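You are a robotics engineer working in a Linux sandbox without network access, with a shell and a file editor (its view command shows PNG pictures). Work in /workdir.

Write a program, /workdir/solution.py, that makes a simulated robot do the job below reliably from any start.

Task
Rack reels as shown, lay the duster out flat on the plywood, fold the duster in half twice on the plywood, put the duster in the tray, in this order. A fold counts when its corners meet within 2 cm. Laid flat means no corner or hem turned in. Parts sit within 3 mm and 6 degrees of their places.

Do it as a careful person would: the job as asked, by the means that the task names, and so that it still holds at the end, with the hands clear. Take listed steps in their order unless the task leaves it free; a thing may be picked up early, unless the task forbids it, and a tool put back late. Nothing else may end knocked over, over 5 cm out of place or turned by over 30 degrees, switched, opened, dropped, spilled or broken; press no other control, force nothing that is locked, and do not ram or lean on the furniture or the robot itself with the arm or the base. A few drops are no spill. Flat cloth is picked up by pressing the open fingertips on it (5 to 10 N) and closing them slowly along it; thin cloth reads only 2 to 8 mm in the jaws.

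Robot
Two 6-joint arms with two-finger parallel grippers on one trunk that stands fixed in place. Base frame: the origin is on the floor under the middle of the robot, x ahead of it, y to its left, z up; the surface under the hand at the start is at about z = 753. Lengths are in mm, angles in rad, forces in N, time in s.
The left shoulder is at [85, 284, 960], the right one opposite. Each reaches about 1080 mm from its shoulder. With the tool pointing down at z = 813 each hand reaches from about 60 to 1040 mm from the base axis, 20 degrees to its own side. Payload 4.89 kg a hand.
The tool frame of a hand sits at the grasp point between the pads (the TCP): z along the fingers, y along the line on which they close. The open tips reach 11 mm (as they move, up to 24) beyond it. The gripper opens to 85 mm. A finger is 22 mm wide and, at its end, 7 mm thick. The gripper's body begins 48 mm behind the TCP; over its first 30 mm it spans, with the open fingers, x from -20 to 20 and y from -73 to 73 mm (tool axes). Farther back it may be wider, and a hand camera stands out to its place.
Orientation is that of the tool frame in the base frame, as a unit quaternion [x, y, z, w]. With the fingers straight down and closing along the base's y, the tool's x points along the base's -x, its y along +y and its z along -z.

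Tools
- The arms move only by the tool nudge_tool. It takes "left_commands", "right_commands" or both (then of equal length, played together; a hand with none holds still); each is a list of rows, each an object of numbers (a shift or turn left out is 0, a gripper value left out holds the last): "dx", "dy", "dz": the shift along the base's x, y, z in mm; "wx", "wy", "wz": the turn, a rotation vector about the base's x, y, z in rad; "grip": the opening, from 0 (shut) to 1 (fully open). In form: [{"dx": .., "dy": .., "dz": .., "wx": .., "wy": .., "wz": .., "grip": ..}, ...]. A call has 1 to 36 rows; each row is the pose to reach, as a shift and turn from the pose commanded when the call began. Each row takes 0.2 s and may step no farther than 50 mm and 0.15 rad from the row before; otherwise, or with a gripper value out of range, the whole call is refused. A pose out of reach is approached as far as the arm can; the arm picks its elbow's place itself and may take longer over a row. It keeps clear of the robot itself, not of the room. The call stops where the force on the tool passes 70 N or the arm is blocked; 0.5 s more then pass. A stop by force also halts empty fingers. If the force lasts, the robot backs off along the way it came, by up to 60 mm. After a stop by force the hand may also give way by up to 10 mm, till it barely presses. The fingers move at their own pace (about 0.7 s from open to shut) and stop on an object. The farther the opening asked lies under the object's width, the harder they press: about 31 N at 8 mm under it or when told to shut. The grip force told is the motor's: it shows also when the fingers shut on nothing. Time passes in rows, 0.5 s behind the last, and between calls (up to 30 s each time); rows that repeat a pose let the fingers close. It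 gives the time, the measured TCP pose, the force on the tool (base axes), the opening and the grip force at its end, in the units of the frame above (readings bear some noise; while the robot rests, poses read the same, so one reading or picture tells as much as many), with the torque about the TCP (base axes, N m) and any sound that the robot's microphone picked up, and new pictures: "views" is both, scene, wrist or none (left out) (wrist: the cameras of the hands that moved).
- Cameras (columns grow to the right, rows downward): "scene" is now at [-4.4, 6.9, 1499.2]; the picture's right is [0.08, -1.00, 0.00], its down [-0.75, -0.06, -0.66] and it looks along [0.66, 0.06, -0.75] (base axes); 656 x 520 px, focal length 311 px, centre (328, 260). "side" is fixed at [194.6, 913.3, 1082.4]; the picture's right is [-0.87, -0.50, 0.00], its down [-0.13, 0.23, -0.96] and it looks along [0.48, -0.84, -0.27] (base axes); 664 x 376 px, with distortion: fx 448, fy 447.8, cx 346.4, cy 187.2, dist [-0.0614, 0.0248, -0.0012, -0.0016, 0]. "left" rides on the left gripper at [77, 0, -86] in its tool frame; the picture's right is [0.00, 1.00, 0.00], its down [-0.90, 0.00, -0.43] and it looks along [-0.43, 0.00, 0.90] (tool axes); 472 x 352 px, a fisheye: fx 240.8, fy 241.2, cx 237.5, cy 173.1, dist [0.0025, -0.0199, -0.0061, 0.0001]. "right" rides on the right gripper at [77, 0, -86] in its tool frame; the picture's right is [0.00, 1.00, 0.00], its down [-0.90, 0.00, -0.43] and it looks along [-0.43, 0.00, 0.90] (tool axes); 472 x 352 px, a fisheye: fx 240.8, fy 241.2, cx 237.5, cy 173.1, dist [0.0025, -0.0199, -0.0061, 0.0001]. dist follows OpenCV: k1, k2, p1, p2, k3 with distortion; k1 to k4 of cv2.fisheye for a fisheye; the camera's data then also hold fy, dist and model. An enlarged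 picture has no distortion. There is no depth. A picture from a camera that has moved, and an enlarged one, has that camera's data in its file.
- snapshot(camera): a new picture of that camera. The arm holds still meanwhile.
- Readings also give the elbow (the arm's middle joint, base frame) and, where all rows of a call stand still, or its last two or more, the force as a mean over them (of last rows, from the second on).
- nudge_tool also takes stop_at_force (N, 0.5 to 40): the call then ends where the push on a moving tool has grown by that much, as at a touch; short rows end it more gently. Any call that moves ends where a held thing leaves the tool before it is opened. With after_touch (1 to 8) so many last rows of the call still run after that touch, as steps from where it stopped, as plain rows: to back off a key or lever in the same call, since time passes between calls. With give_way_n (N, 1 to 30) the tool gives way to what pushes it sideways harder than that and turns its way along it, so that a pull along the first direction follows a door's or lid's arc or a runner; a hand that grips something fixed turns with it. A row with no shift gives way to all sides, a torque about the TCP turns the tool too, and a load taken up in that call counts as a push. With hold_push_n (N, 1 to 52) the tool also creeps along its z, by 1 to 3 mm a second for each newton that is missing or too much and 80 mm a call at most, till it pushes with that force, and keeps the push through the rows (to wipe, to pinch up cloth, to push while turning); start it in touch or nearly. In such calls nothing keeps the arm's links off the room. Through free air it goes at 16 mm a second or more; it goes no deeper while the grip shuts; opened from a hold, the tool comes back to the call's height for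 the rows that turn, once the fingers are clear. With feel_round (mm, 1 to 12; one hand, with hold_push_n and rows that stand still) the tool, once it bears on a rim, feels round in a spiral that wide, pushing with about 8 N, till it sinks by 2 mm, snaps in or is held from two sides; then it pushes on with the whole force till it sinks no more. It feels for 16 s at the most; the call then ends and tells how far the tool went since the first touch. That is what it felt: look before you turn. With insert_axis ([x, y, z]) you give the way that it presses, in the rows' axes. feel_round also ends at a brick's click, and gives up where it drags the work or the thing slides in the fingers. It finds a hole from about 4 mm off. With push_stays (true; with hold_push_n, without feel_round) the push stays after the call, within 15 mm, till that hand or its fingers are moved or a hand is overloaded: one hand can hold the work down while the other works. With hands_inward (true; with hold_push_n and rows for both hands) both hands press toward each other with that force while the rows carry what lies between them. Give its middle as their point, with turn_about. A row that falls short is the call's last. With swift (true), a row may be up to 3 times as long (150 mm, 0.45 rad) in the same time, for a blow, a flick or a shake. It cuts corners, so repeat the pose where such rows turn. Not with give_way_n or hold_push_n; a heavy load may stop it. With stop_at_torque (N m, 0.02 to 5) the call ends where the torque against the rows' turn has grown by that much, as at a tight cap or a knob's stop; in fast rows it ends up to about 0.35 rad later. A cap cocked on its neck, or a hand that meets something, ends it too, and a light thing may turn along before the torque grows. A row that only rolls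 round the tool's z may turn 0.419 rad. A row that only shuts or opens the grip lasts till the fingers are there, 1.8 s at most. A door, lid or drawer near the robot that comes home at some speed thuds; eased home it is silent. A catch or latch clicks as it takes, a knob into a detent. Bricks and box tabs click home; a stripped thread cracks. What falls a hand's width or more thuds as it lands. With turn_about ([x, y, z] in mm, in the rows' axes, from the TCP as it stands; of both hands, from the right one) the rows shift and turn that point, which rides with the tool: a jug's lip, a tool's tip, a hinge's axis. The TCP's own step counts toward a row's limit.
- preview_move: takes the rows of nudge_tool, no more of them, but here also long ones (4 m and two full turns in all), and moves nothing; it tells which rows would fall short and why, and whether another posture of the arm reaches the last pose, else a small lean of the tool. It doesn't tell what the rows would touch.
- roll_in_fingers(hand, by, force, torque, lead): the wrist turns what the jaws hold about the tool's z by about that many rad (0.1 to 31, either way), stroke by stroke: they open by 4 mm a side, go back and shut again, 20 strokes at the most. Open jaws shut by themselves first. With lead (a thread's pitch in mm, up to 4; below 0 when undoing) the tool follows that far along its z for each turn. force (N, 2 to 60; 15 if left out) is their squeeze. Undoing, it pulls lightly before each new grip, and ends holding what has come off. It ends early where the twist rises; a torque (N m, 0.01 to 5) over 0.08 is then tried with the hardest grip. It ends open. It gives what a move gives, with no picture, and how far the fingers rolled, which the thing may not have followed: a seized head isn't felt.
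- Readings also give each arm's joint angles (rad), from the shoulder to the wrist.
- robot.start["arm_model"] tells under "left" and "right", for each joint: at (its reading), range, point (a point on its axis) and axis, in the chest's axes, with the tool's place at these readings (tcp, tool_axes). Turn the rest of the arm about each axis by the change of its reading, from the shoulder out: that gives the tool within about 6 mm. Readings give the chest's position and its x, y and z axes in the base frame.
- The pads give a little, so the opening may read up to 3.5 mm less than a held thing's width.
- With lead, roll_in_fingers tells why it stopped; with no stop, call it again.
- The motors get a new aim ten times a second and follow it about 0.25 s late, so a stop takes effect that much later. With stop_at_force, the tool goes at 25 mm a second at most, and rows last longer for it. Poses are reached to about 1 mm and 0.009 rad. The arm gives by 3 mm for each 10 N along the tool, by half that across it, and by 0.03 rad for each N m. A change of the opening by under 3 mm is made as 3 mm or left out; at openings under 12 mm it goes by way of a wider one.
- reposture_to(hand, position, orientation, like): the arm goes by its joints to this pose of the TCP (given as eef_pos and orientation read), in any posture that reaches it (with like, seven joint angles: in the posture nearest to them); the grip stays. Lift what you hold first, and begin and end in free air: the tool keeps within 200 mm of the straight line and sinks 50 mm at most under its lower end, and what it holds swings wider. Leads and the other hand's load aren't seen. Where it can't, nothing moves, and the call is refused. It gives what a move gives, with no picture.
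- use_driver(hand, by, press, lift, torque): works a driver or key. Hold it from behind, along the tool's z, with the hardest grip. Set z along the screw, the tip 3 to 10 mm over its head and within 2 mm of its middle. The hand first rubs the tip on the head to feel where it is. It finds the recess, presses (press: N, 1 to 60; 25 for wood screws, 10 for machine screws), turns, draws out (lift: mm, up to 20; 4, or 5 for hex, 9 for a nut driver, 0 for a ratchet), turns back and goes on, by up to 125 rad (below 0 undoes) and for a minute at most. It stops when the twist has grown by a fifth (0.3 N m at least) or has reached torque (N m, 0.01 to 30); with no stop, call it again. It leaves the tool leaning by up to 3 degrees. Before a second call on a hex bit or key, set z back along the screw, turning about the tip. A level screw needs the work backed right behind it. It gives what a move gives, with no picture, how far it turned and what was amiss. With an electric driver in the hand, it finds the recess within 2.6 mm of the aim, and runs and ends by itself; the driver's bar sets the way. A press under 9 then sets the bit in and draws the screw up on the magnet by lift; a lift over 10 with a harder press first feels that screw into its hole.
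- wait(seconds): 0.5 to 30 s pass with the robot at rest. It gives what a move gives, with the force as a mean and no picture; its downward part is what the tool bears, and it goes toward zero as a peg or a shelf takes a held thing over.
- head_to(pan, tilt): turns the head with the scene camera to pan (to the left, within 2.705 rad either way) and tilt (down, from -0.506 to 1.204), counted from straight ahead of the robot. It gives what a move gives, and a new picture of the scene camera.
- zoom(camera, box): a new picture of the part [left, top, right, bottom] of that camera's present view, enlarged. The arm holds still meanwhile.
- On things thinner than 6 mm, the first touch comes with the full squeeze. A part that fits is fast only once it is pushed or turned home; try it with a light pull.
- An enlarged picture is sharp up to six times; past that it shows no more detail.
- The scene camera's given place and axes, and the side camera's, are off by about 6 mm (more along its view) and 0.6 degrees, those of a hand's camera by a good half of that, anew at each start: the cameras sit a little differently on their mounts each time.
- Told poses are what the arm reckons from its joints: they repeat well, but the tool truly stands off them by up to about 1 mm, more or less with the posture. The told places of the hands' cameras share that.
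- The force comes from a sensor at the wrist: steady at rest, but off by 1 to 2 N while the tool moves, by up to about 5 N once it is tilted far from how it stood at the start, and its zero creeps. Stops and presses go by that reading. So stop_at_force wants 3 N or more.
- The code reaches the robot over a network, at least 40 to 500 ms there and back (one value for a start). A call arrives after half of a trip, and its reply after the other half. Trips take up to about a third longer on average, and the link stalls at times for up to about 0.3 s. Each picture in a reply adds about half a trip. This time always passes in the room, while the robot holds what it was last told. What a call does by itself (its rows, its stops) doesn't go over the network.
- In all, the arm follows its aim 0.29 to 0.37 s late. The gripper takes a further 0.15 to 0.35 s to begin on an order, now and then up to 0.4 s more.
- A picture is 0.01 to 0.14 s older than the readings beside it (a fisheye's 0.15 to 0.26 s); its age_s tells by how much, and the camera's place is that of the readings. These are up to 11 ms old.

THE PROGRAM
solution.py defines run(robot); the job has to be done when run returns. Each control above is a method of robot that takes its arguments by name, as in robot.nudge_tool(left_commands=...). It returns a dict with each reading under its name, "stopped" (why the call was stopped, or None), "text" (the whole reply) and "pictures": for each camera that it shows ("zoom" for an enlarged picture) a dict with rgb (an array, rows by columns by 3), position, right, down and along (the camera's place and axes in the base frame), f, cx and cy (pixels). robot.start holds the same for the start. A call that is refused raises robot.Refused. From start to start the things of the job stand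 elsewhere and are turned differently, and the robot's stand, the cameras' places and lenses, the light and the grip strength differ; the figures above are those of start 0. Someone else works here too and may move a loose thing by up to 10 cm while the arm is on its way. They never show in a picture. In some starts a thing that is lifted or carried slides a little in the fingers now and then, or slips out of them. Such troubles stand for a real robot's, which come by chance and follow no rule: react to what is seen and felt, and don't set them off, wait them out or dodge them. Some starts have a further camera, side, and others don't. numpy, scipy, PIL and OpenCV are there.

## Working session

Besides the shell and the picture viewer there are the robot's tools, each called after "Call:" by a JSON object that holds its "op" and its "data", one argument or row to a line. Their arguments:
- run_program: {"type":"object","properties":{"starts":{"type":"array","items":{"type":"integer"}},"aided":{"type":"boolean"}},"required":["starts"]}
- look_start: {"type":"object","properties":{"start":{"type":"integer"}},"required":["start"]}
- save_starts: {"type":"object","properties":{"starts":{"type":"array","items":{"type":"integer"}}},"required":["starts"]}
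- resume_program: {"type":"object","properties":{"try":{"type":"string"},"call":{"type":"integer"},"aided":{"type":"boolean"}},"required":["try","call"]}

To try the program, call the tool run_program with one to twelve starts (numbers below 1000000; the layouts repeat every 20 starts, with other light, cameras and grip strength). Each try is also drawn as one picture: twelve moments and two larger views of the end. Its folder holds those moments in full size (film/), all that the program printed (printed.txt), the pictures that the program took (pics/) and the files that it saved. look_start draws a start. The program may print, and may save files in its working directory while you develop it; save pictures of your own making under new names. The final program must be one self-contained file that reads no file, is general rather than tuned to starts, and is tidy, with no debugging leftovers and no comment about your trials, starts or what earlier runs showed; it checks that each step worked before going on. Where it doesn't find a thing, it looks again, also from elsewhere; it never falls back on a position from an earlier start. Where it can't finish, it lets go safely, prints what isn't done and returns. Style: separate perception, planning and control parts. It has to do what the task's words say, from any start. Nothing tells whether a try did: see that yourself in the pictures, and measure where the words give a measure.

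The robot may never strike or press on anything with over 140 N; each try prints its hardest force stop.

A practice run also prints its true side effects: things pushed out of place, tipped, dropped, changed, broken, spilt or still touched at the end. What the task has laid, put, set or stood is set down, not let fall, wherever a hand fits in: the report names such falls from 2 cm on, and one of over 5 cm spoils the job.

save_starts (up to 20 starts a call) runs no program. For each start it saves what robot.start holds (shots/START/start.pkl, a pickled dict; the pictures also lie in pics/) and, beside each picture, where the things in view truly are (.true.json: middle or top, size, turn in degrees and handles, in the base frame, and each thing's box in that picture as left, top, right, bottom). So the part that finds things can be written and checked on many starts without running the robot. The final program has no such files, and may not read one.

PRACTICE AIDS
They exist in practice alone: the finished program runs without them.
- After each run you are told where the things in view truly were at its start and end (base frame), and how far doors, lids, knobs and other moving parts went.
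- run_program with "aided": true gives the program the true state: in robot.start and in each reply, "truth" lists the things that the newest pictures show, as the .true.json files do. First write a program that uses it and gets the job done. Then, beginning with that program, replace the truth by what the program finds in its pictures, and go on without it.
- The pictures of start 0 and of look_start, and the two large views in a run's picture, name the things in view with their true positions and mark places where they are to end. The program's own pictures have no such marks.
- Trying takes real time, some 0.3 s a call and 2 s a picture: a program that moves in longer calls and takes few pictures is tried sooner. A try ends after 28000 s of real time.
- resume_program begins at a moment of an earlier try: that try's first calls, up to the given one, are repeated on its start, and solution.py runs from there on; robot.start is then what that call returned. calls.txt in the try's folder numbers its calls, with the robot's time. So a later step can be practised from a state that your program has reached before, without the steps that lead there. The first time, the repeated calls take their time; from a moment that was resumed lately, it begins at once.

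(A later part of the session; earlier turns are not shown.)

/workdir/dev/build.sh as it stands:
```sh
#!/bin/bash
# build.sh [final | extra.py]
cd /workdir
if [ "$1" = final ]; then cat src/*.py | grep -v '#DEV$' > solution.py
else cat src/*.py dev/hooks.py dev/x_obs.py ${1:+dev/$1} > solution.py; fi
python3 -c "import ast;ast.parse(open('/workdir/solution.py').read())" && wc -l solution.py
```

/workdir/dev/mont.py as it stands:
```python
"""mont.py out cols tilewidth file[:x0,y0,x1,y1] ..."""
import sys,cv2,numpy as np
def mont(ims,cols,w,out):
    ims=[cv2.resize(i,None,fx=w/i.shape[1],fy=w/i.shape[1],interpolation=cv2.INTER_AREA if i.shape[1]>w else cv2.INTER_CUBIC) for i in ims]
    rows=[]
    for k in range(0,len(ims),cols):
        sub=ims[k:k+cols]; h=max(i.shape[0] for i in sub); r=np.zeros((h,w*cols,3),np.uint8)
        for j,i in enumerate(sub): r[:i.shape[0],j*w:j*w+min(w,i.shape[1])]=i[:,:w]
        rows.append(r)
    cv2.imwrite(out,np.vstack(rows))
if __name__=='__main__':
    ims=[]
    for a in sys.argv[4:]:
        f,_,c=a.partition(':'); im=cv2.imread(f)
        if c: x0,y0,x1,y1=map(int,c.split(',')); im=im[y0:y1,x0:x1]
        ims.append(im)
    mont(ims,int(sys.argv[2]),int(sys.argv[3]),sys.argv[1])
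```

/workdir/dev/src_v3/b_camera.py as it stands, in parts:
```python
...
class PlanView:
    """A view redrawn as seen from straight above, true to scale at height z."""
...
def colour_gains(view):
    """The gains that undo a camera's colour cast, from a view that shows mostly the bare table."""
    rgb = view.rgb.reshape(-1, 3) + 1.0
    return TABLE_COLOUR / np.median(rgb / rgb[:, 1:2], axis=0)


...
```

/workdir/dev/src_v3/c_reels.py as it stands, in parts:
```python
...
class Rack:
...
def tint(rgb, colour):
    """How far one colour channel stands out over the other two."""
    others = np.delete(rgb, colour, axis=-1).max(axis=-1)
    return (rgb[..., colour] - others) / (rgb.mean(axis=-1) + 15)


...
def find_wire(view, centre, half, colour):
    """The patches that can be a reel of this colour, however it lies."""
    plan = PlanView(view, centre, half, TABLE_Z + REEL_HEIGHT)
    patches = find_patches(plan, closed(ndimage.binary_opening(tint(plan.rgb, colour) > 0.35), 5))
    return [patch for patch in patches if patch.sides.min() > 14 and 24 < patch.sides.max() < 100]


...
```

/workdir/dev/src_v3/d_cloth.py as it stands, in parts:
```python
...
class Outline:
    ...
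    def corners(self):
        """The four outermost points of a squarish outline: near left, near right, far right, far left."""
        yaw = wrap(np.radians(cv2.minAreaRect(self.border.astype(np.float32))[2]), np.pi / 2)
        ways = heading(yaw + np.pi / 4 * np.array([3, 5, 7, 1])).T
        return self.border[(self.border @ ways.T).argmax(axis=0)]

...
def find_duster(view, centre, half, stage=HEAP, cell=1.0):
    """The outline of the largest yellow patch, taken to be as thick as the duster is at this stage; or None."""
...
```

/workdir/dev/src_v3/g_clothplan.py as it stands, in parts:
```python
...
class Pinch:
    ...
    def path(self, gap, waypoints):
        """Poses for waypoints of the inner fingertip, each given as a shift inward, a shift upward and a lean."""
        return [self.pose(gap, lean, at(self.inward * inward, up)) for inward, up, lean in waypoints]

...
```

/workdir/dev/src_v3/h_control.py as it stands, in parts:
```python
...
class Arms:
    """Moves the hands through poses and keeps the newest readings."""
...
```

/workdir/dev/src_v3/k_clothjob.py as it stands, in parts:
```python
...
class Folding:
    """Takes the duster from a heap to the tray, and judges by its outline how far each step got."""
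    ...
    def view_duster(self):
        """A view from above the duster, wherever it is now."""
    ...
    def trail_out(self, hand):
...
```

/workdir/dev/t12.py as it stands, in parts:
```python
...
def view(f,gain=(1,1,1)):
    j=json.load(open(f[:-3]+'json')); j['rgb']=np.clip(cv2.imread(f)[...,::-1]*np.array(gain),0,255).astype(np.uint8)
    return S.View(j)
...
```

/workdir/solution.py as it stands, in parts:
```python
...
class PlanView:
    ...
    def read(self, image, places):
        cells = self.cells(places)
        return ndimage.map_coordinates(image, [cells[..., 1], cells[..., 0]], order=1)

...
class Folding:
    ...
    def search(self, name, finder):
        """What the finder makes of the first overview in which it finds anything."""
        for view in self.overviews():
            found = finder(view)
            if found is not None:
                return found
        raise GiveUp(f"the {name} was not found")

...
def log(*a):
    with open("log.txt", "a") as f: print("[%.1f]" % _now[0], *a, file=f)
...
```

View /workdir/dev/o.png

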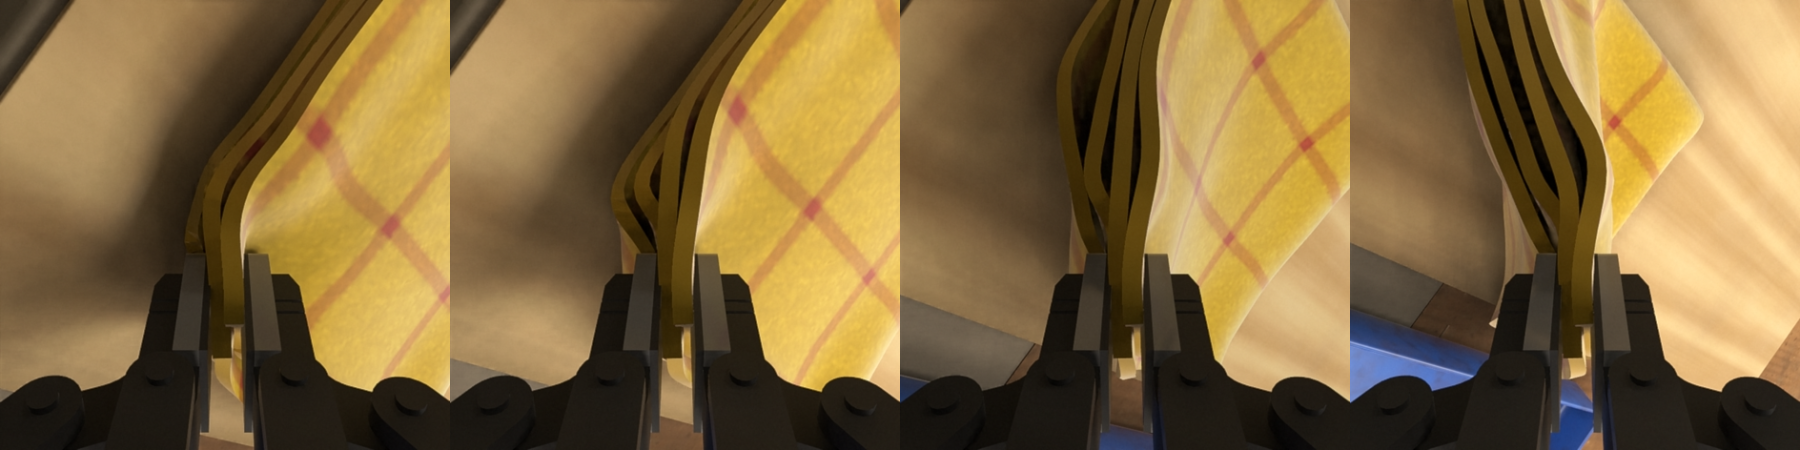

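```bash
cd /workdir; python3 - <<'E'
import glob,re,ast,numpy as np
rows=[]
for d in sorted(glob.glob('runs/03[5-9]_*')+glob.glob('runs/04[0-7]_*')):
    try: M=open(d+'/moves.txt').read().split('\n'); L=open(d+'/log.txt').read().split('\n')
    except: continue
    for i in [i for i,l in enumerate(L) if '] tray (' in l]:
        cl=[l for l in L[i:] if 'closed' in l][:1]
        if not cl: continue
        t=cl[0].split(']')[0]+']'
        j=[k for k,m in enumerate(M) if t in m][0]
        g=[re.search(r'gap (\S+)',m).group(1) for m in M[j:j+3]]
        pre=[l for l in L[:i] if 'TRUE' in l][-1]; post=[l for l in L[i:] if 'TRUE' in l][:1]
        if not post: continue
        C=np.array(ast.literal_eval(pre.split(' ',3)[3])[0]); D=np.array(ast.literal_eval(post[0].split(' ',3)[3])[0]); o=np.argsort(C[:,2])
        m=lambda C:max(np.hypot(*(a-b)[:2]) for a in C for b in C)
        u=np.array([.707,.707]); 
        tip=re.search(r'\| r \[([^\]]*)\]',M[j]).group(1).split()
        rows.append((float(g[0]),d[5:],g,'%.0f -> %.0f'%(m(C),m(D)),np.round((C[o,:2]-np.array(tip[:2],float))@u).tolist()))
for r in sorted(rows): print(*r[1:])
E
grep -n "depth" runs/035_start21/solution.py runs/044_*/solution.py runs/045_start60/solution.py | grep -i "loose_end)" | cut -c1-170 | sort -u -k2 | head
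```

```text
039_start13 ['5.3', '5.3', '5.3'] 42 -> 310 [-24.0, -24.0, 5.0, 15.0]
039_start12 ['5.4', '3.1', '3.1'] 40 -> 277 [-22.0, -22.0, 11.0, 17.0]
039_start19 ['5.9', '3.3', '3.3'] 36 -> 50 [-21.0, -23.0, 4.0, 13.0]
039_start14 ['6.8', '6.5', '6.5'] 14 -> 222 [-15.0, -14.0, -21.0, -9.0]
046_start63 ['7.2', '6.0', '6.5'] 16 -> 15 [-8.0, -4.0, -20.0, -13.0]
035_start29 ['7.5', '7.1', '7.1'] 12 -> 14 [-19.0, -19.0, -22.0, -14.0]
035_start32 ['7.5', '7.1', '7.1'] 14 -> 16 [-17.0, -19.0, -19.0, -10.0]
035_start35 ['7.5', '6.8', '6.8'] 13 -> 14 [-13.0, -15.0, -18.0, -7.0]
039_start12 ['7.5', '6.8', '6.8'] 13 -> 16 [-12.0, -16.0, -20.0, -10.0]
043_start42 ['7.5', '7.5', '7.5'] 16 -> 20 [-20.0, -19.0, -25.0, -16.0]
045_start60 ['7.5', '6.9', '6.9'] 14 -> 16 [-17.0, -16.0, -21.0, -14.0]
047_start68 ['7.5', '6.8', '6.8'] 13 -> 15 [-13.0, -13.0, -24.0, -15.0]
035_start30 ['7.6', '6.8', '6.8'] 11 -> 14 [-17.0, -18.0, -21.0, -12.0]
045_start61 ['7.6', '7.2', '7.2'] 16 -> 18 [-21.0, -21.0, -25.0, -17.0]
045_start64 ['7.6', '7.1', '7.1'] 16 -> 18 [-19.0, -20.0, -24.0, -15.0]
045_start66 ['7.6', '7.1', '7.1'] 11 -> 12 [-15.0, -17.0, -24.0, -15.0]
039_start17 ['7.7', '7.3', '7.3'] 11 -> 13 [-18.0, -18.0, -21.0, -12.0]
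039_start3 ['7.7', '7.3', '7.3'] 14 -> 21 [-19.0, -19.0, -21.0, -16.0]
035_start31 ['7.8', '7.0', '7.0'] 14 -> 15 [-17.0, -15.0, -22.0, -13.0]
043_start40 ['7.9', '53.3', '85.1'] 12 -> 21 [-21.0, -21.0, -25.0, -17.0]
044_start46 ['7.9', '7.2', '7.2'] 9 -> 17 [-18.0, -21.0, -24.0, -15.0]
044_start48 ['7.9', '7.2', '7.2'] 11 -> 14 [-20.0, -21.0, -26.0, -17.0]
035_start36 ['8.0', '7.2', '7.2'] 10 -> 17 [-15.0, -15.0, -21.0, -12.0]
035_start38 ['8.0', '7.6', '7.6'] 11 -> 14 [-18.0, -19.0, -21.0, -14.0]
039_start6 ['8.0', '7.6', '7.6'] 10 -> 12 [-16.0, -17.0, -24.0, -14.0]
043_start47 ['8.0', '7.6', '7.6'] 18 -> 21 [-21.0, -20.0, -24.0, -14.0]
044_start47 ['8.0', '7.2', '7.2'] 11 -> 14 [-19.0, -20.0, -26.0, -16.0]
044_start57 ['8.0', '7.2', '7.2'] 13 -> 13 [-16.0, -17.0, -22.0, -13.0]
045_start65 ['8.0', '7.5', '7.5'] 13 -> 15 [-21.0, -21.0, -25.0, -17.0]
045_start69 ['8.0', '7.6', '7.6'] 18 -> 20 [-16.0, -19.0, -24.0, -13.0]
035_start28 ['8.1', '7.8', '7.8'] 12 -> 19 [-16.0, -18.0, -21.0, -11.0]
039_start10 ['8.1', '7.5', '7.5'] 11 -> 12 [-16.0, -17.0, -21.0, -12.0]
039_start13 ['8.1', '7.1', '7.1'] 16 -> 15 [-18.0, -16.0, -21.0, -15.0]
044_start42 ['8.1', '7.5', '7.5'] 15 -> 21 [-15.0, -15.0, -25.0, -20.0]
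045_start62 ['8.1', '7.2', '7.2'] 12 -> 13 [-19.0, -19.0, -24.0, -15.0]
045_start67 ['8.1', '7.6', '7.6'] 12 -> 12 [-15.0, -16.0, -24.0, -15.0]
036_start29 ['8.2', '7.1', '7.1'] 13 -> 14 [-15.0, -17.0, -21.0, -13.0]
043_start51 ['8.2', '7.9', '7.9'] 16 -> 18 [-20.0, -18.0, -24.0, -15.0]
043_start52 ['8.2', '7.9', '7.9'] 18 -> 19 [-16.0, -17.0, -21.0, -12.0]
044_start52 ['8.2', '7.9', '7.9'] 15 -> 15 [-17.0, -17.0, -22.0, -12.0]
035_start26 ['8.3', '7.9', '7.9'] 11 -> 14 [-20.0, -20.0, -22.0, -14.0]
044_start43 ['8.3', '8.1', '8.1'] 9 -> 17 [-20.0, -22.0, -24.0, -16.0]
045_start68 ['8.3', '8.1', '8.1'] 11 -> 15 [-19.0, -19.0, -24.0, -16.0]
043_start44 ['8.4', '7.9', '7.9'] 17 -> 18 [-21.0, -22.0, -25.0, -16.0]
044_start45 ['8.4', '8.0', '8.0'] 13 -> 16 [-19.0, -20.0, -25.0, -15.0]
044_start55 ['8.4', '8.0', '8.0'] 12 -> 13 [-22.0, -22.0, -24.0, -16.0]
044_start56 ['8.4', '8.0', '8.0'] 11 -> 18 [-17.0, -18.0, -25.0, -18.0]
045_start63 ['8.4', '7.6', '7.6'] 11 -> 13 [-18.0, -18.0, -23.0, -15.0]
035_start25 ['8.5', '8.0', '8.0'] 11 -> 13 [-20.0, -21.0, -22.0, -13.0]
039_start0 ['8.5', '8.1', '8.1'] 12 -> 13 [-21.0, -21.0, -23.0, -16.0]
043_start40 ['8.5', '8.5', '8.5'] 21 -> 13 [-7.0, -21.0, -28.0, -20.0]
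043_start48 ['8.5', '53.3', '85.1'] 12 -> 17 [-21.0, -21.0, -25.0, -16.0]
043_start41 ['8.8', '8.5', '8.5'] 9 -> 16 [-18.0, -19.0, -24.0, -16.0]
043_start48 ['8.8', '8.5', '8.5'] 17 -> 14 [-11.0, -24.0, -28.0, -22.0]
043_start55 ['8.8', '8.4', '8.0'] 17 -> 18 [-19.0, -19.0, -22.0, -13.0]
043_start56 ['8.8', '8.0', '8.0'] 14 -> 18 [-20.0, -21.0, -25.0, -16.0]
039_start9 ['8.9', '8.1', '8.1'] 15 -> 17 [-18.0, -16.0, -22.0, -13.0]
035_start21 ['9.0', '8.0', '8.0'] 11 -> 12 [-18.0, -18.0, -22.0, -12.0]
035_start23 ['9.2', '8.4', '8.4'] 13 -> 14 [-18.0, -17.0, -20.0, -13.0]
runs/044_start42/solution.py:888:    inward, depth = unit(folded_end - loose_end), 39 + 4 * min(misses, 3)
```

```bash
cd /workdir; cat > dev/x_p2.py <<'E'
def _dev(robot):
    arms = Arms(robot)
    s = robot.start
    print(s["text"])
    f = Folding(arms, Rack(np.array([755.0, 395.0]), np.pi / 2, [3, 3, 3]))
    f.board = np.array([655.0, 40.0]); f.tray = (np.array([561.0, -308.0]), 0.0)
    try:
        f.trail_out("right")
        print(arms.reading["text"])
        f.view_duster()
    except Trouble as t:
        print("T", t, arms.reading["text"])
E
dev/build.sh x_p2.py; python3 - <<'E'
import glob,re,ast,numpy as np,sys
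sys.path.insert(0,'dev')
u=np.array([.707,.707])
R=[]
for d in sorted(glob.glob('runs/04[3-5]_*')):
    try: L=open(d+'/log.txt').read().split('\n')
    except: continue
    for i in [i for i,l in enumerate(L) if '] tray (' in l][:1]:
        pre=[l for l in L[:i] if 'TRUE' in l][-1]
        C=np.array(ast.literal_eval(pre.split(' ',3)[3])[0]); C=C[np.argsort(C[:,2])]
        g=lambda k:np.array(ast.literal_eval(re.search(r'(\[\[.*\]\])',[l for l in L[:i] if 'look %d'%k in l and 'True' in l][-1]).group(1)))[1]
        h,q=g(2),g(3)
        R.append([(h-q)@u,*((C[:,:2]-q)@u),*((C[:2,:2]-h)@u)])
        print(d[5:],np.round(R[-1]))
R=np.array(R); print(R.mean(0).round(1),R.std(0).round(1))
from t12 import view,S
P='runs/052_start5019/pics/'
h=S.find_duster(view(P+'178_zoom.png'),[560,0],330,2).corners()[1]; q=S.find_duster(view(P+'189_zoom.png'),[560,0],330,3).corners()[1]; print(h,q,(h-q)@u)
E
```

```text
1610 solution.py
043_start40 [ 2.  0.  0. -4.  4. -2. -2.]
043_start41 [ 4.  3.  2. -3.  5. -1. -1.]
043_start42 [ 2.  1.  3. -4.  5. -1.  1.]
043_start44 [ 1. -0. -1. -4.  5. -1. -2.]
043_start47 [ 1.  0.  1. -3.  6. -1.  0.]
043_start48 [ 3.  1.  1. -4.  5. -2. -2.]
043_start51 [ 3.  3.  4. -1.  7.  0.  1.]
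043_start52 [ 1.  4.  4. -1.  8.  3.  2.]
043_start55 [ 1.  1.  1. -2.  7.  0.  0.]
043_start56 [ 1.  1. -0. -4.  5. -1. -1.]
044_start42 [ 7.  6.  7. -4.  2. -1.  0.]
044_start43 [ 0.  1. -1. -3.  5.  1. -1.]
044_start45 [ 1.  3.  1. -4.  6.  2.  1.]
044_start46 [ 3.  3.  0. -3.  6.  0. -3.]
044_start47 [ 3.  2.  1. -4.  5. -1. -1.]
044_start48 [ 2.  1.  1. -4.  4. -1. -1.]
044_start52 [ 1.  4.  4. -1. 10.  3.  3.]
044_start55 [ 0. -1. -1. -3.  6. -1. -1.]
044_start56 [ 4.  4.  4. -4.  4.  0. -1.]
044_start57 [4. 6. 5. 0. 9. 1. 1.]
045_start60 [ 2.  4.  5. -1.  7.  1.  3.]
045_start61 [ 2.  0.  0. -4.  4. -2. -2.]
045_start62 [ 3.  1.  1. -4.  5. -1. -1.]
045_start63 [ 2.  4.  4. -1.  7.  2.  1.]
045_start64 [ 4.  2.  1. -3.  6. -1. -2.]
045_start65 [ 3.  0.  0. -4.  4. -3. -3.]
045_start66 [ 6.  7.  5. -2.  7.  1. -1.]
045_start67 [ 6.  6.  6. -2.  6.  1.  0.]
045_start68 [ 3.  3.  2. -3.  6. -0. -1.]
045_start69 [ 3.  6.  4. -1.  9.  3.  1.]
[ 2.6  2.6  2.1 -2.7  5.9 -0.  -0.4] [1.6 2.2 2.1 1.2 1.7 1.5 1.5]
[ 484.47 -148.04] [ 480.25 -146.09] 1.6031925749211642
```

Call:
{"op": "resume_program", "data": {
  "try": "052_start5019",
  "call": 189,
  "aided": true
}}

```text
start 5019: the program ran to its end; ended at 399 s after 7 calls; force stops 0; side effects: none; picture: runs/054_start5019/film.png
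truly, at the start (base frame, mm): reel rack middle [755.0, 395.0, 795.0], turned -90.0 degrees; large red reel middle [841.0, 418.0, 762.0], turned -98.0 degrees; large green reel middle [611.0, 336.0, 762.0], turned -98.0 degrees; large blue reel middle [563.0, 465.0, 762.0], turned -85.0 degrees; medium red reel middle [481.0, 275.0, 762.0], turned 120.0 degrees; medium green reel middle [462.0, 403.0, 762.0], turned -61.0 degrees; medium blue reel middle [647.0, 455.0, 762.0], turned -38.0 degrees; small red reel middle [707.0, 546.0, 762.0], turned -112.0 degrees; small green reel middle [488.0, 339.0, 762.0], turned 97.0 degrees; small blue reel middle [458.0, 519.0, 762.0], turned -146.0 degrees; duster middle [719.0, 60.0, 773.0], its own corners [[660.0, 93.0, 756.0], [690.0, -15.0, 756.0], [820.0, -32.0, 758.0], [664.0, 177.0, 756.0]], 33% lying open; plywood top [655.0, 40.0, 753.0], turned -90.0 degrees; tray top [561.0, -308.0, 754.0], turned -89.0 degrees; tray middle [561.0, -308.0, 765.0], turned -89.0 degrees; shard middle [808.0, -326.0, 757.0], turned 147.0 degrees; shard middle [783.0, -366.0, 754.0], turned 168.0 degrees
truly, at the end (base frame, mm): reel rack middle [755.0, 395.0, 795.0], turned -90.0 degrees; large red reel middle [755.0, 471.0, 771.0], turned 180.0 degrees; large green reel middle [755.0, 395.0, 771.0], turned -90.0 degrees; large blue reel middle [755.0, 319.0, 771.0], turned -90.0 degrees; medium red reel middle [755.0, 471.0, 795.0], turned 90.0 degrees; medium green reel middle [755.0, 395.0, 795.0], turned 0.0 degrees; medium blue reel middle [756.0, 319.0, 795.0], turned 0.0 degrees; small red reel middle [756.0, 471.0, 819.0], turned -91.0 degrees; small green reel middle [756.0, 394.0, 819.0], turned 90.0 degrees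; small blue reel middle [756.0, 319.0, 819.0], turned 180.0 degrees; duster middle [772.0, -21.0, 773.0], its own corners [[714.0, -131.0, 757.0], [701.0, 125.0, 763.0], [679.0, -25.0, 759.0], [680.0, -46.0, 756.0]], 26% lying open; plywood top [655.0, 40.0, 753.0], turned -90.0 degrees; tray top [561.0, -313.0, 754.0], turned -89.0 degrees; tray middle [561.0, -313.0, 765.0], turned -89.0 degrees; plug middle [716.0, -445.0, 768.0], turned 67.0 degrees; relay middle [736.0, -564.0, 767.0], turned 0.0 degrees
time: 375.3
left_eef_pos: [449.4, 480.9, 1080.3]
left_orientation: [0.001, 1.0, -0.001, 0.002]
left_force: [0.2, -0.3, 0.2]
left_mean force: [0.17, -0.38, 0.26]
left_moment: [0.05, 0.02, 0.01]
left_finger_gap: 85.1
left_grip_force: 0.1
left_joint angles: [-0.503, -0.284, 0.0, 1.972, 1.689, 1.569, -0.506]
left_elbow: [-41.0, 355.8, 1368.0]
right_eef_pos: [566.5, -266.4, 790.9]
right_orientation: [0.003, 1.0, -0.003, -0.001]
right_force: [-0.6, -1.5, 7.1]
right_mean force: [-0.34, -1.87, 7.39]
right_moment: [-0.1, 0.0, -0.05]
right_finger_gap: 10.8
right_grip_force: 35.2
right_joint angles: [0.04, 0.429, 0.0, 2.066, 2.492, 1.576, 0.047]
right_elbow: [236.9, -405.9, 1346.0]
right joints allow a turn about the tool's z of: [2.967, -2.967]
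chest position: [-0.3, -0.1, 960.0]
chest axes: [[1.0, 0.0, 0.0001], [0.0, 1.0, 0.0], [-0.0001, 0.0, 1.0]]
head pan, tilt: [0.0, 0.798]
time: 391.7
left_eef_pos: [449.5, 480.6, 1080.2]
left_orientation: [0.001, 1.0, -0.001, 0.002]
left_force: [0.3, -0.3, 0.1]
left_mean force: [0.35, -0.42, 0.2]
left_moment: [0.04, 0.05, 0.01]
left_finger_gap: 85.1
left_grip_force: 0.0
left_joint angles: [-0.503, -0.284, 0.0, 1.972, 1.689, 1.569, -0.504]
left_elbow: [-41.1, 357.0, 1368.0]
right_eef_pos: [785.8, -58.0, 804.2]
right_orientation: [-0.001, 1.0, 0.006, 0.0]
right_force: [0.3, 0.0, 1.8]
right_mean force: [-0.14, -0.03, 2.28]
right_moment: [-0.1, 0.02, -0.02]
right_finger_gap: 45.6
right_grip_force: 0.0
right_joint angles: [0.293, 0.939, 0.0, 1.066, 2.009, 1.559, 0.291]
right_elbow: [386.0, -313.9, 1211.0]
right joints allow a turn about the tool's z of: [2.618, -3.316]
chest position: [-0.2, -0.1, 960.0]
chest axes: [[1.0, 0.0, 0.0], [0.0, 1.0, 0.0], [0.0, 0.0, 1.0]]
head pan, tilt: [0.0, 0.798]
```

```bash
cd /workdir; cut -c1-330 runs/054_start5019/moves.txt; cat runs/054_start5019/log.txt; cat > dev/x_p3.py <<'E'
def _dev(robot):
    print(robot.start["text"])
E
dev/build.sh x_p3.py
```

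```text
1 [381.9] {'right_commands': 29} | r [ 523.6  139.8 1220.3] F[-0.1  0.1 -0.5] gap 10.8 gf 35.2 
2 [388.7] {'right_commands': 30} | r [785.4 -58.4 799.2] F[-3.9  1.7 12.9] gap 10.4 gf 34.3 
3 [391.7] {'right_commands': 1} | r [785.8 -58.  804.2] F[0.3 0.  1.8] gap 45.6 gf 0.0 
4 [395.7] {'left_commands': 16, 'right_commands': 16} | l [ 624.3   39.8 1094. ] F[ 0.7 -0.1  0.4] gap 85.1 gf 0.0 | r [ 449.5 -481.6 1068.8] F[0.5 0.  0. ] gap 85.1 gf 0.1 
6 [398.3] {'left_commands': 6, 'right_commands': 6} | l [ 734.6  -10.3 1094.2] F[ 0.2 -0.2  0.1] gap 85.1 gf 0.1 | r [ 449.8 -480.3 1080. ] F[-0.1  0.1 -0.4] gap 85.1 gf 0.0 
1600 solution.pycat: runs/054_start5019/log.txt: No such file or directory
```

Call:
{"op": "resume_program", "data": {
  "try": "052_start5019",
  "call": 193,
  "aided": true
}}

```text
start 5019: the program ran to its end; ended at 396 s after 0 calls; force stops 0; side effects: none; picture: runs/055_start5019/film.png
truly, at the start (base frame, mm): reel rack middle [755.0, 395.0, 795.0], turned -90.0 degrees; large red reel middle [841.0, 418.0, 762.0], turned -98.0 degrees; large green reel middle [611.0, 336.0, 762.0], turned -98.0 degrees; large blue reel middle [563.0, 465.0, 762.0], turned -85.0 degrees; medium red reel middle [481.0, 275.0, 762.0], turned 120.0 degrees; medium green reel middle [462.0, 403.0, 762.0], turned -61.0 degrees; medium blue reel middle [647.0, 455.0, 762.0], turned -38.0 degrees; small red reel middle [707.0, 546.0, 762.0], turned -112.0 degrees; small green reel middle [488.0, 339.0, 762.0], turned 97.0 degrees; small blue reel middle [458.0, 519.0, 762.0], turned -146.0 degrees; duster middle [719.0, 60.0, 773.0], its own corners [[660.0, 93.0, 756.0], [690.0, -15.0, 756.0], [820.0, -32.0, 758.0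], [664.0, 177.0, 756.0]], 33% lying open; plywood top [655.0, 40.0, 753.0], turned -90.0 degrees; tray top [561.0, -308.0, 754.0], turned -89.0 degrees; tray middle [561.0, -308.0, 765.0], turned -89.0 degrees; shard middle [808.0, -326.0, 757.0], turned 147.0 degrees; shard middle [783.0, -366.0, 754.0], turned 168.0 degrees
truly, at the end (base frame, mm): reel rack middle [755.0, 395.0, 795.0], turned -90.0 degrees; large red reel middle [755.0, 471.0, 771.0], turned 180.0 degrees; large green reel middle [755.0, 395.0, 771.0], turned -90.0 degrees; large blue reel middle [755.0, 319.0, 771.0], turned -90.0 degrees; medium red reel middle [755.0, 471.0, 795.0], turned 90.0 degrees; medium green reel middle [755.0, 395.0, 795.0], turned 0.0 degrees; medium blue reel middle [756.0, 319.0, 795.0], turned 0.0 degrees; small red reel middle [756.0, 471.0, 819.0], turned -91.0 degrees; small green reel middle [756.0, 394.0, 819.0], turned 90.0 degrees; small blue reel middle [756.0, 319.0, 819.0], turned 180.0 degrees; duster middle [769.0, -16.0, 774.0], its own corners [[685.0, -70.0, 758.0], [693.0, 118.0, 762.0], [684.0, 7.0, 764.0], [681.0, -12.0, 756.0]], 24% lying open; plywood top [655.0, 40.0, 753.0], turned -90.0 degrees; tray top [561.0, -313.0, 754.0], turned -89.0 degrees; tray middle [561.0, -313.0, 765.0], turned -89.0 degrees; plug middle [716.0, -445.0, 768.0], turned 67.0 degrees; relay middle [736.0, -564.0, 767.0], turned 0.0 degrees
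time: 395.8
left_eef_pos: [622.1, 39.9, 1093.5]
left_orientation: [-0.004, 1.0, 0.0, -0.001]
left_force: [0.8, -0.2, -0.1]
left_mean force: [0.64, -0.92, 0.49]
left_moment: [-0.01, 0.13, 0.0]
left_finger_gap: 85.1
left_grip_force: 0.1
left_joint angles: [0.394, 0.421, 0.0, 1.18, 1.6, 1.569, 0.403]
left_elbow: [218.0, 346.8, 1348.0]
right_eef_pos: [448.8, -481.4, 1066.9]
right_orientation: [0.002, 1.0, -0.006, -0.003]
right_force: [0.3, -0.3, -0.6]
right_mean force: [-0.8, -0.3, 0.13]
right_moment: [0.04, 0.07, -0.01]
right_finger_gap: 85.1
right_grip_force: 0.1
right_joint angles: [-0.496, -0.278, 0.0, 2.0, 1.724, 1.585, -0.492]
right_elbow: [-39.1, -358.9, 1369.0]
left joints allow a turn about the tool's z of: [3.316, -2.618]
right joints allow a turn about the tool's z of: [3.491, -2.443]
chest position: [-0.2, -0.2, 960.0]
chest axes: [[1.0, -0.0001, 0.0], [0.0001, 1.0, 0.0001], [0.0, -0.0001, 1.0]]
head pan, tilt: [0.0, 0.798]
```

```bash
cd /workdir; python3 - <<'E'
import glob,re,ast,numpy as np
rows=[]
for d in sorted(glob.glob('runs/03[5-9]_*')+glob.glob('runs/04[0-7]_*')):
    try: M=open(d+'/moves.txt').read().split('\n'); L=open(d+'/log.txt').read().split('\n')
    except: continue
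    for i in [i for i,l in enumerate(L) if '] tray (' in l]:
        cl=[l for l in L[i:] if 'closed' in l][:1]
        if not cl: continue
        t=cl[0].split(']')[0]+']'
        j=[k for k,m in enumerate(M) if t in m][0]
        g,f=map(float,re.search(r'gap (\S+) gf (\S+)',M[j]).groups())
        if g>5.9: rows.append((round(f),g,d[5:8]))
print(sorted(rows))
E
git -C /workdir status 2>/dev/null | head -1; grep -h "loose_end + inward" runs/035_start21/solution.py runs/039_start0/solution.py runs/043_start40/solution.py; grep -h "four_layers =" runs/043_start40/solution.py
```

```text
[(16, 9.2, '035'), (20, 8.8, '043'), (21, 9.0, '035'), (22, 8.2, '043'), (22, 8.2, '044'), (22, 8.8, '043'), (23, 7.2, '046'), (23, 8.4, '044'), (23, 8.8, '043'), (24, 8.0, '035'), (24, 8.2, '043'), (24, 8.3, '035'), (24, 8.4, '044'), (25, 8.3, '045'), (25, 8.4, '044'), (26, 8.1, '039'), (26, 8.4, '045'), (27, 7.5, '047'), (27, 8.4, '043'), (28, 7.5, '039'), (28, 8.3, '044'), (28, 8.9, '039'), (29, 8.0, '044'), (29, 8.1, '035'), (29, 8.1, '045'), (30, 8.5, '043'), (31, 7.9, '044'), (31, 8.1, '044'), (31, 8.5, '039'), (32, 7.9, '043'), (32, 8.0, '035'), (32, 8.0, '045'), (32, 8.5, '035'), (33, 6.8, '039'), (33, 8.1, '045'), (33, 8.8, '043'), (34, 7.5, '035'), (34, 7.8, '035'), (34, 8.0, '045'), (35, 7.5, '035'), (36, 7.5, '043'), (36, 7.6, '045'), (36, 7.7, '039'), (36, 8.0, '043'), (36, 8.0, '044'), (36, 8.1, '039'), (36, 8.2, '036'), (37, 7.6, '045'), (37, 7.7, '039'), (37, 8.5, '043'), (38, 7.6, '035'), (39, 7.6, '045'), (40, 7.5, '045'), (40, 7.9, '044'), (41, 7.5, '035'), (41, 8.0, '039')]
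    return Pinch(at(loose_end + inward * 36, PLYWOOD_Z + 14), inward, 1, 50.0, (5.0, 20.0), 14.0)
    return Pinch(at(loose_end + inward * 36, PLYWOOD_Z + 14), inward, 1, 50.0, (5.0, 20.0), 14.0)
    return Pinch(at(loose_end + inward * depth, PLYWOOD_Z + 14), inward, 1, depth + 14.0, four_layers, 14.0)
    four_layers = (7.1 if misses < 2 else 5.0, 20.0)
```

```bash
cd /workdir; cat > dev/t17.py <<'E'
import sys; sys.path.insert(0,'/workdir/dev')
from t12 import *
import importlib.util
P='runs/052_start5018/pics/'
for n in ('044','047','050','053','059','065','068','070'):
    v=view(P+n+'_zoom.png'); g=S.colour_gains(view(P+'003_zoom.png')); v.rgb=v.rgb*g
    print(n,v.position,[(p.middle,p.sides) for p in S.find_wire(v,[700,330],300,1)])
    pl=S.PlanView(v,[800,320],90,774,0.5); t=S.tint(pl.rgb,1)
    im=np.hstack([np.clip(pl.rgb,0,255),np.dstack([np.clip(t*255,0,255),(t>0.35)*120,t*0])]).astype(np.uint8)
    cv2.imwrite(f'/tmp/w{n}.png',im[...,::-1])
E
python3 dev/t17.py; python3 dev/mont.py dev/o.png 3 600 /tmp/w044.png /tmp/w047.png /tmp/w050.png /tmp/w059.png /tmp/w065.png /tmp/w070.png
```

```text
044 [ 463.1  300.6 1168.9] [(array([574.4 , 381.32]), array([32.95, 33.52]))]
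047 [ 489.   233.1 1169.9] [(array([566.88, 379.97]), array([14.17, 31.22]))]
050 [ 575.7  350.  1169.4] [(array([573.3, 380.6]), array([35.1 , 34.47])), (array([438. , 302.5]), array([26.16, 28.99]))]
053 [ 344.   300.1 1169.8] []
059 [ 463.2  460.1 1169.5] [(array([769.37, 307.51]), array([40.34, 43.51])), (array([575.37, 381.47]), array([33.24, 33.5 ])), (array([812.6 , 326.43]), array([29.56, 14.32]))]
065 [ 563.4  -49.1 1169.8] [(array([771.43, 292.07]), array([43.65, 57.49])), (array([815.87, 321.93]), array([58.8 , 25.08]))]
068 [ 431.6  302.8 1169. ] [(array([572.59, 377.59]), array([25.69, 35.84]))]
070 [ 422.   300.4 1170. ] []
```

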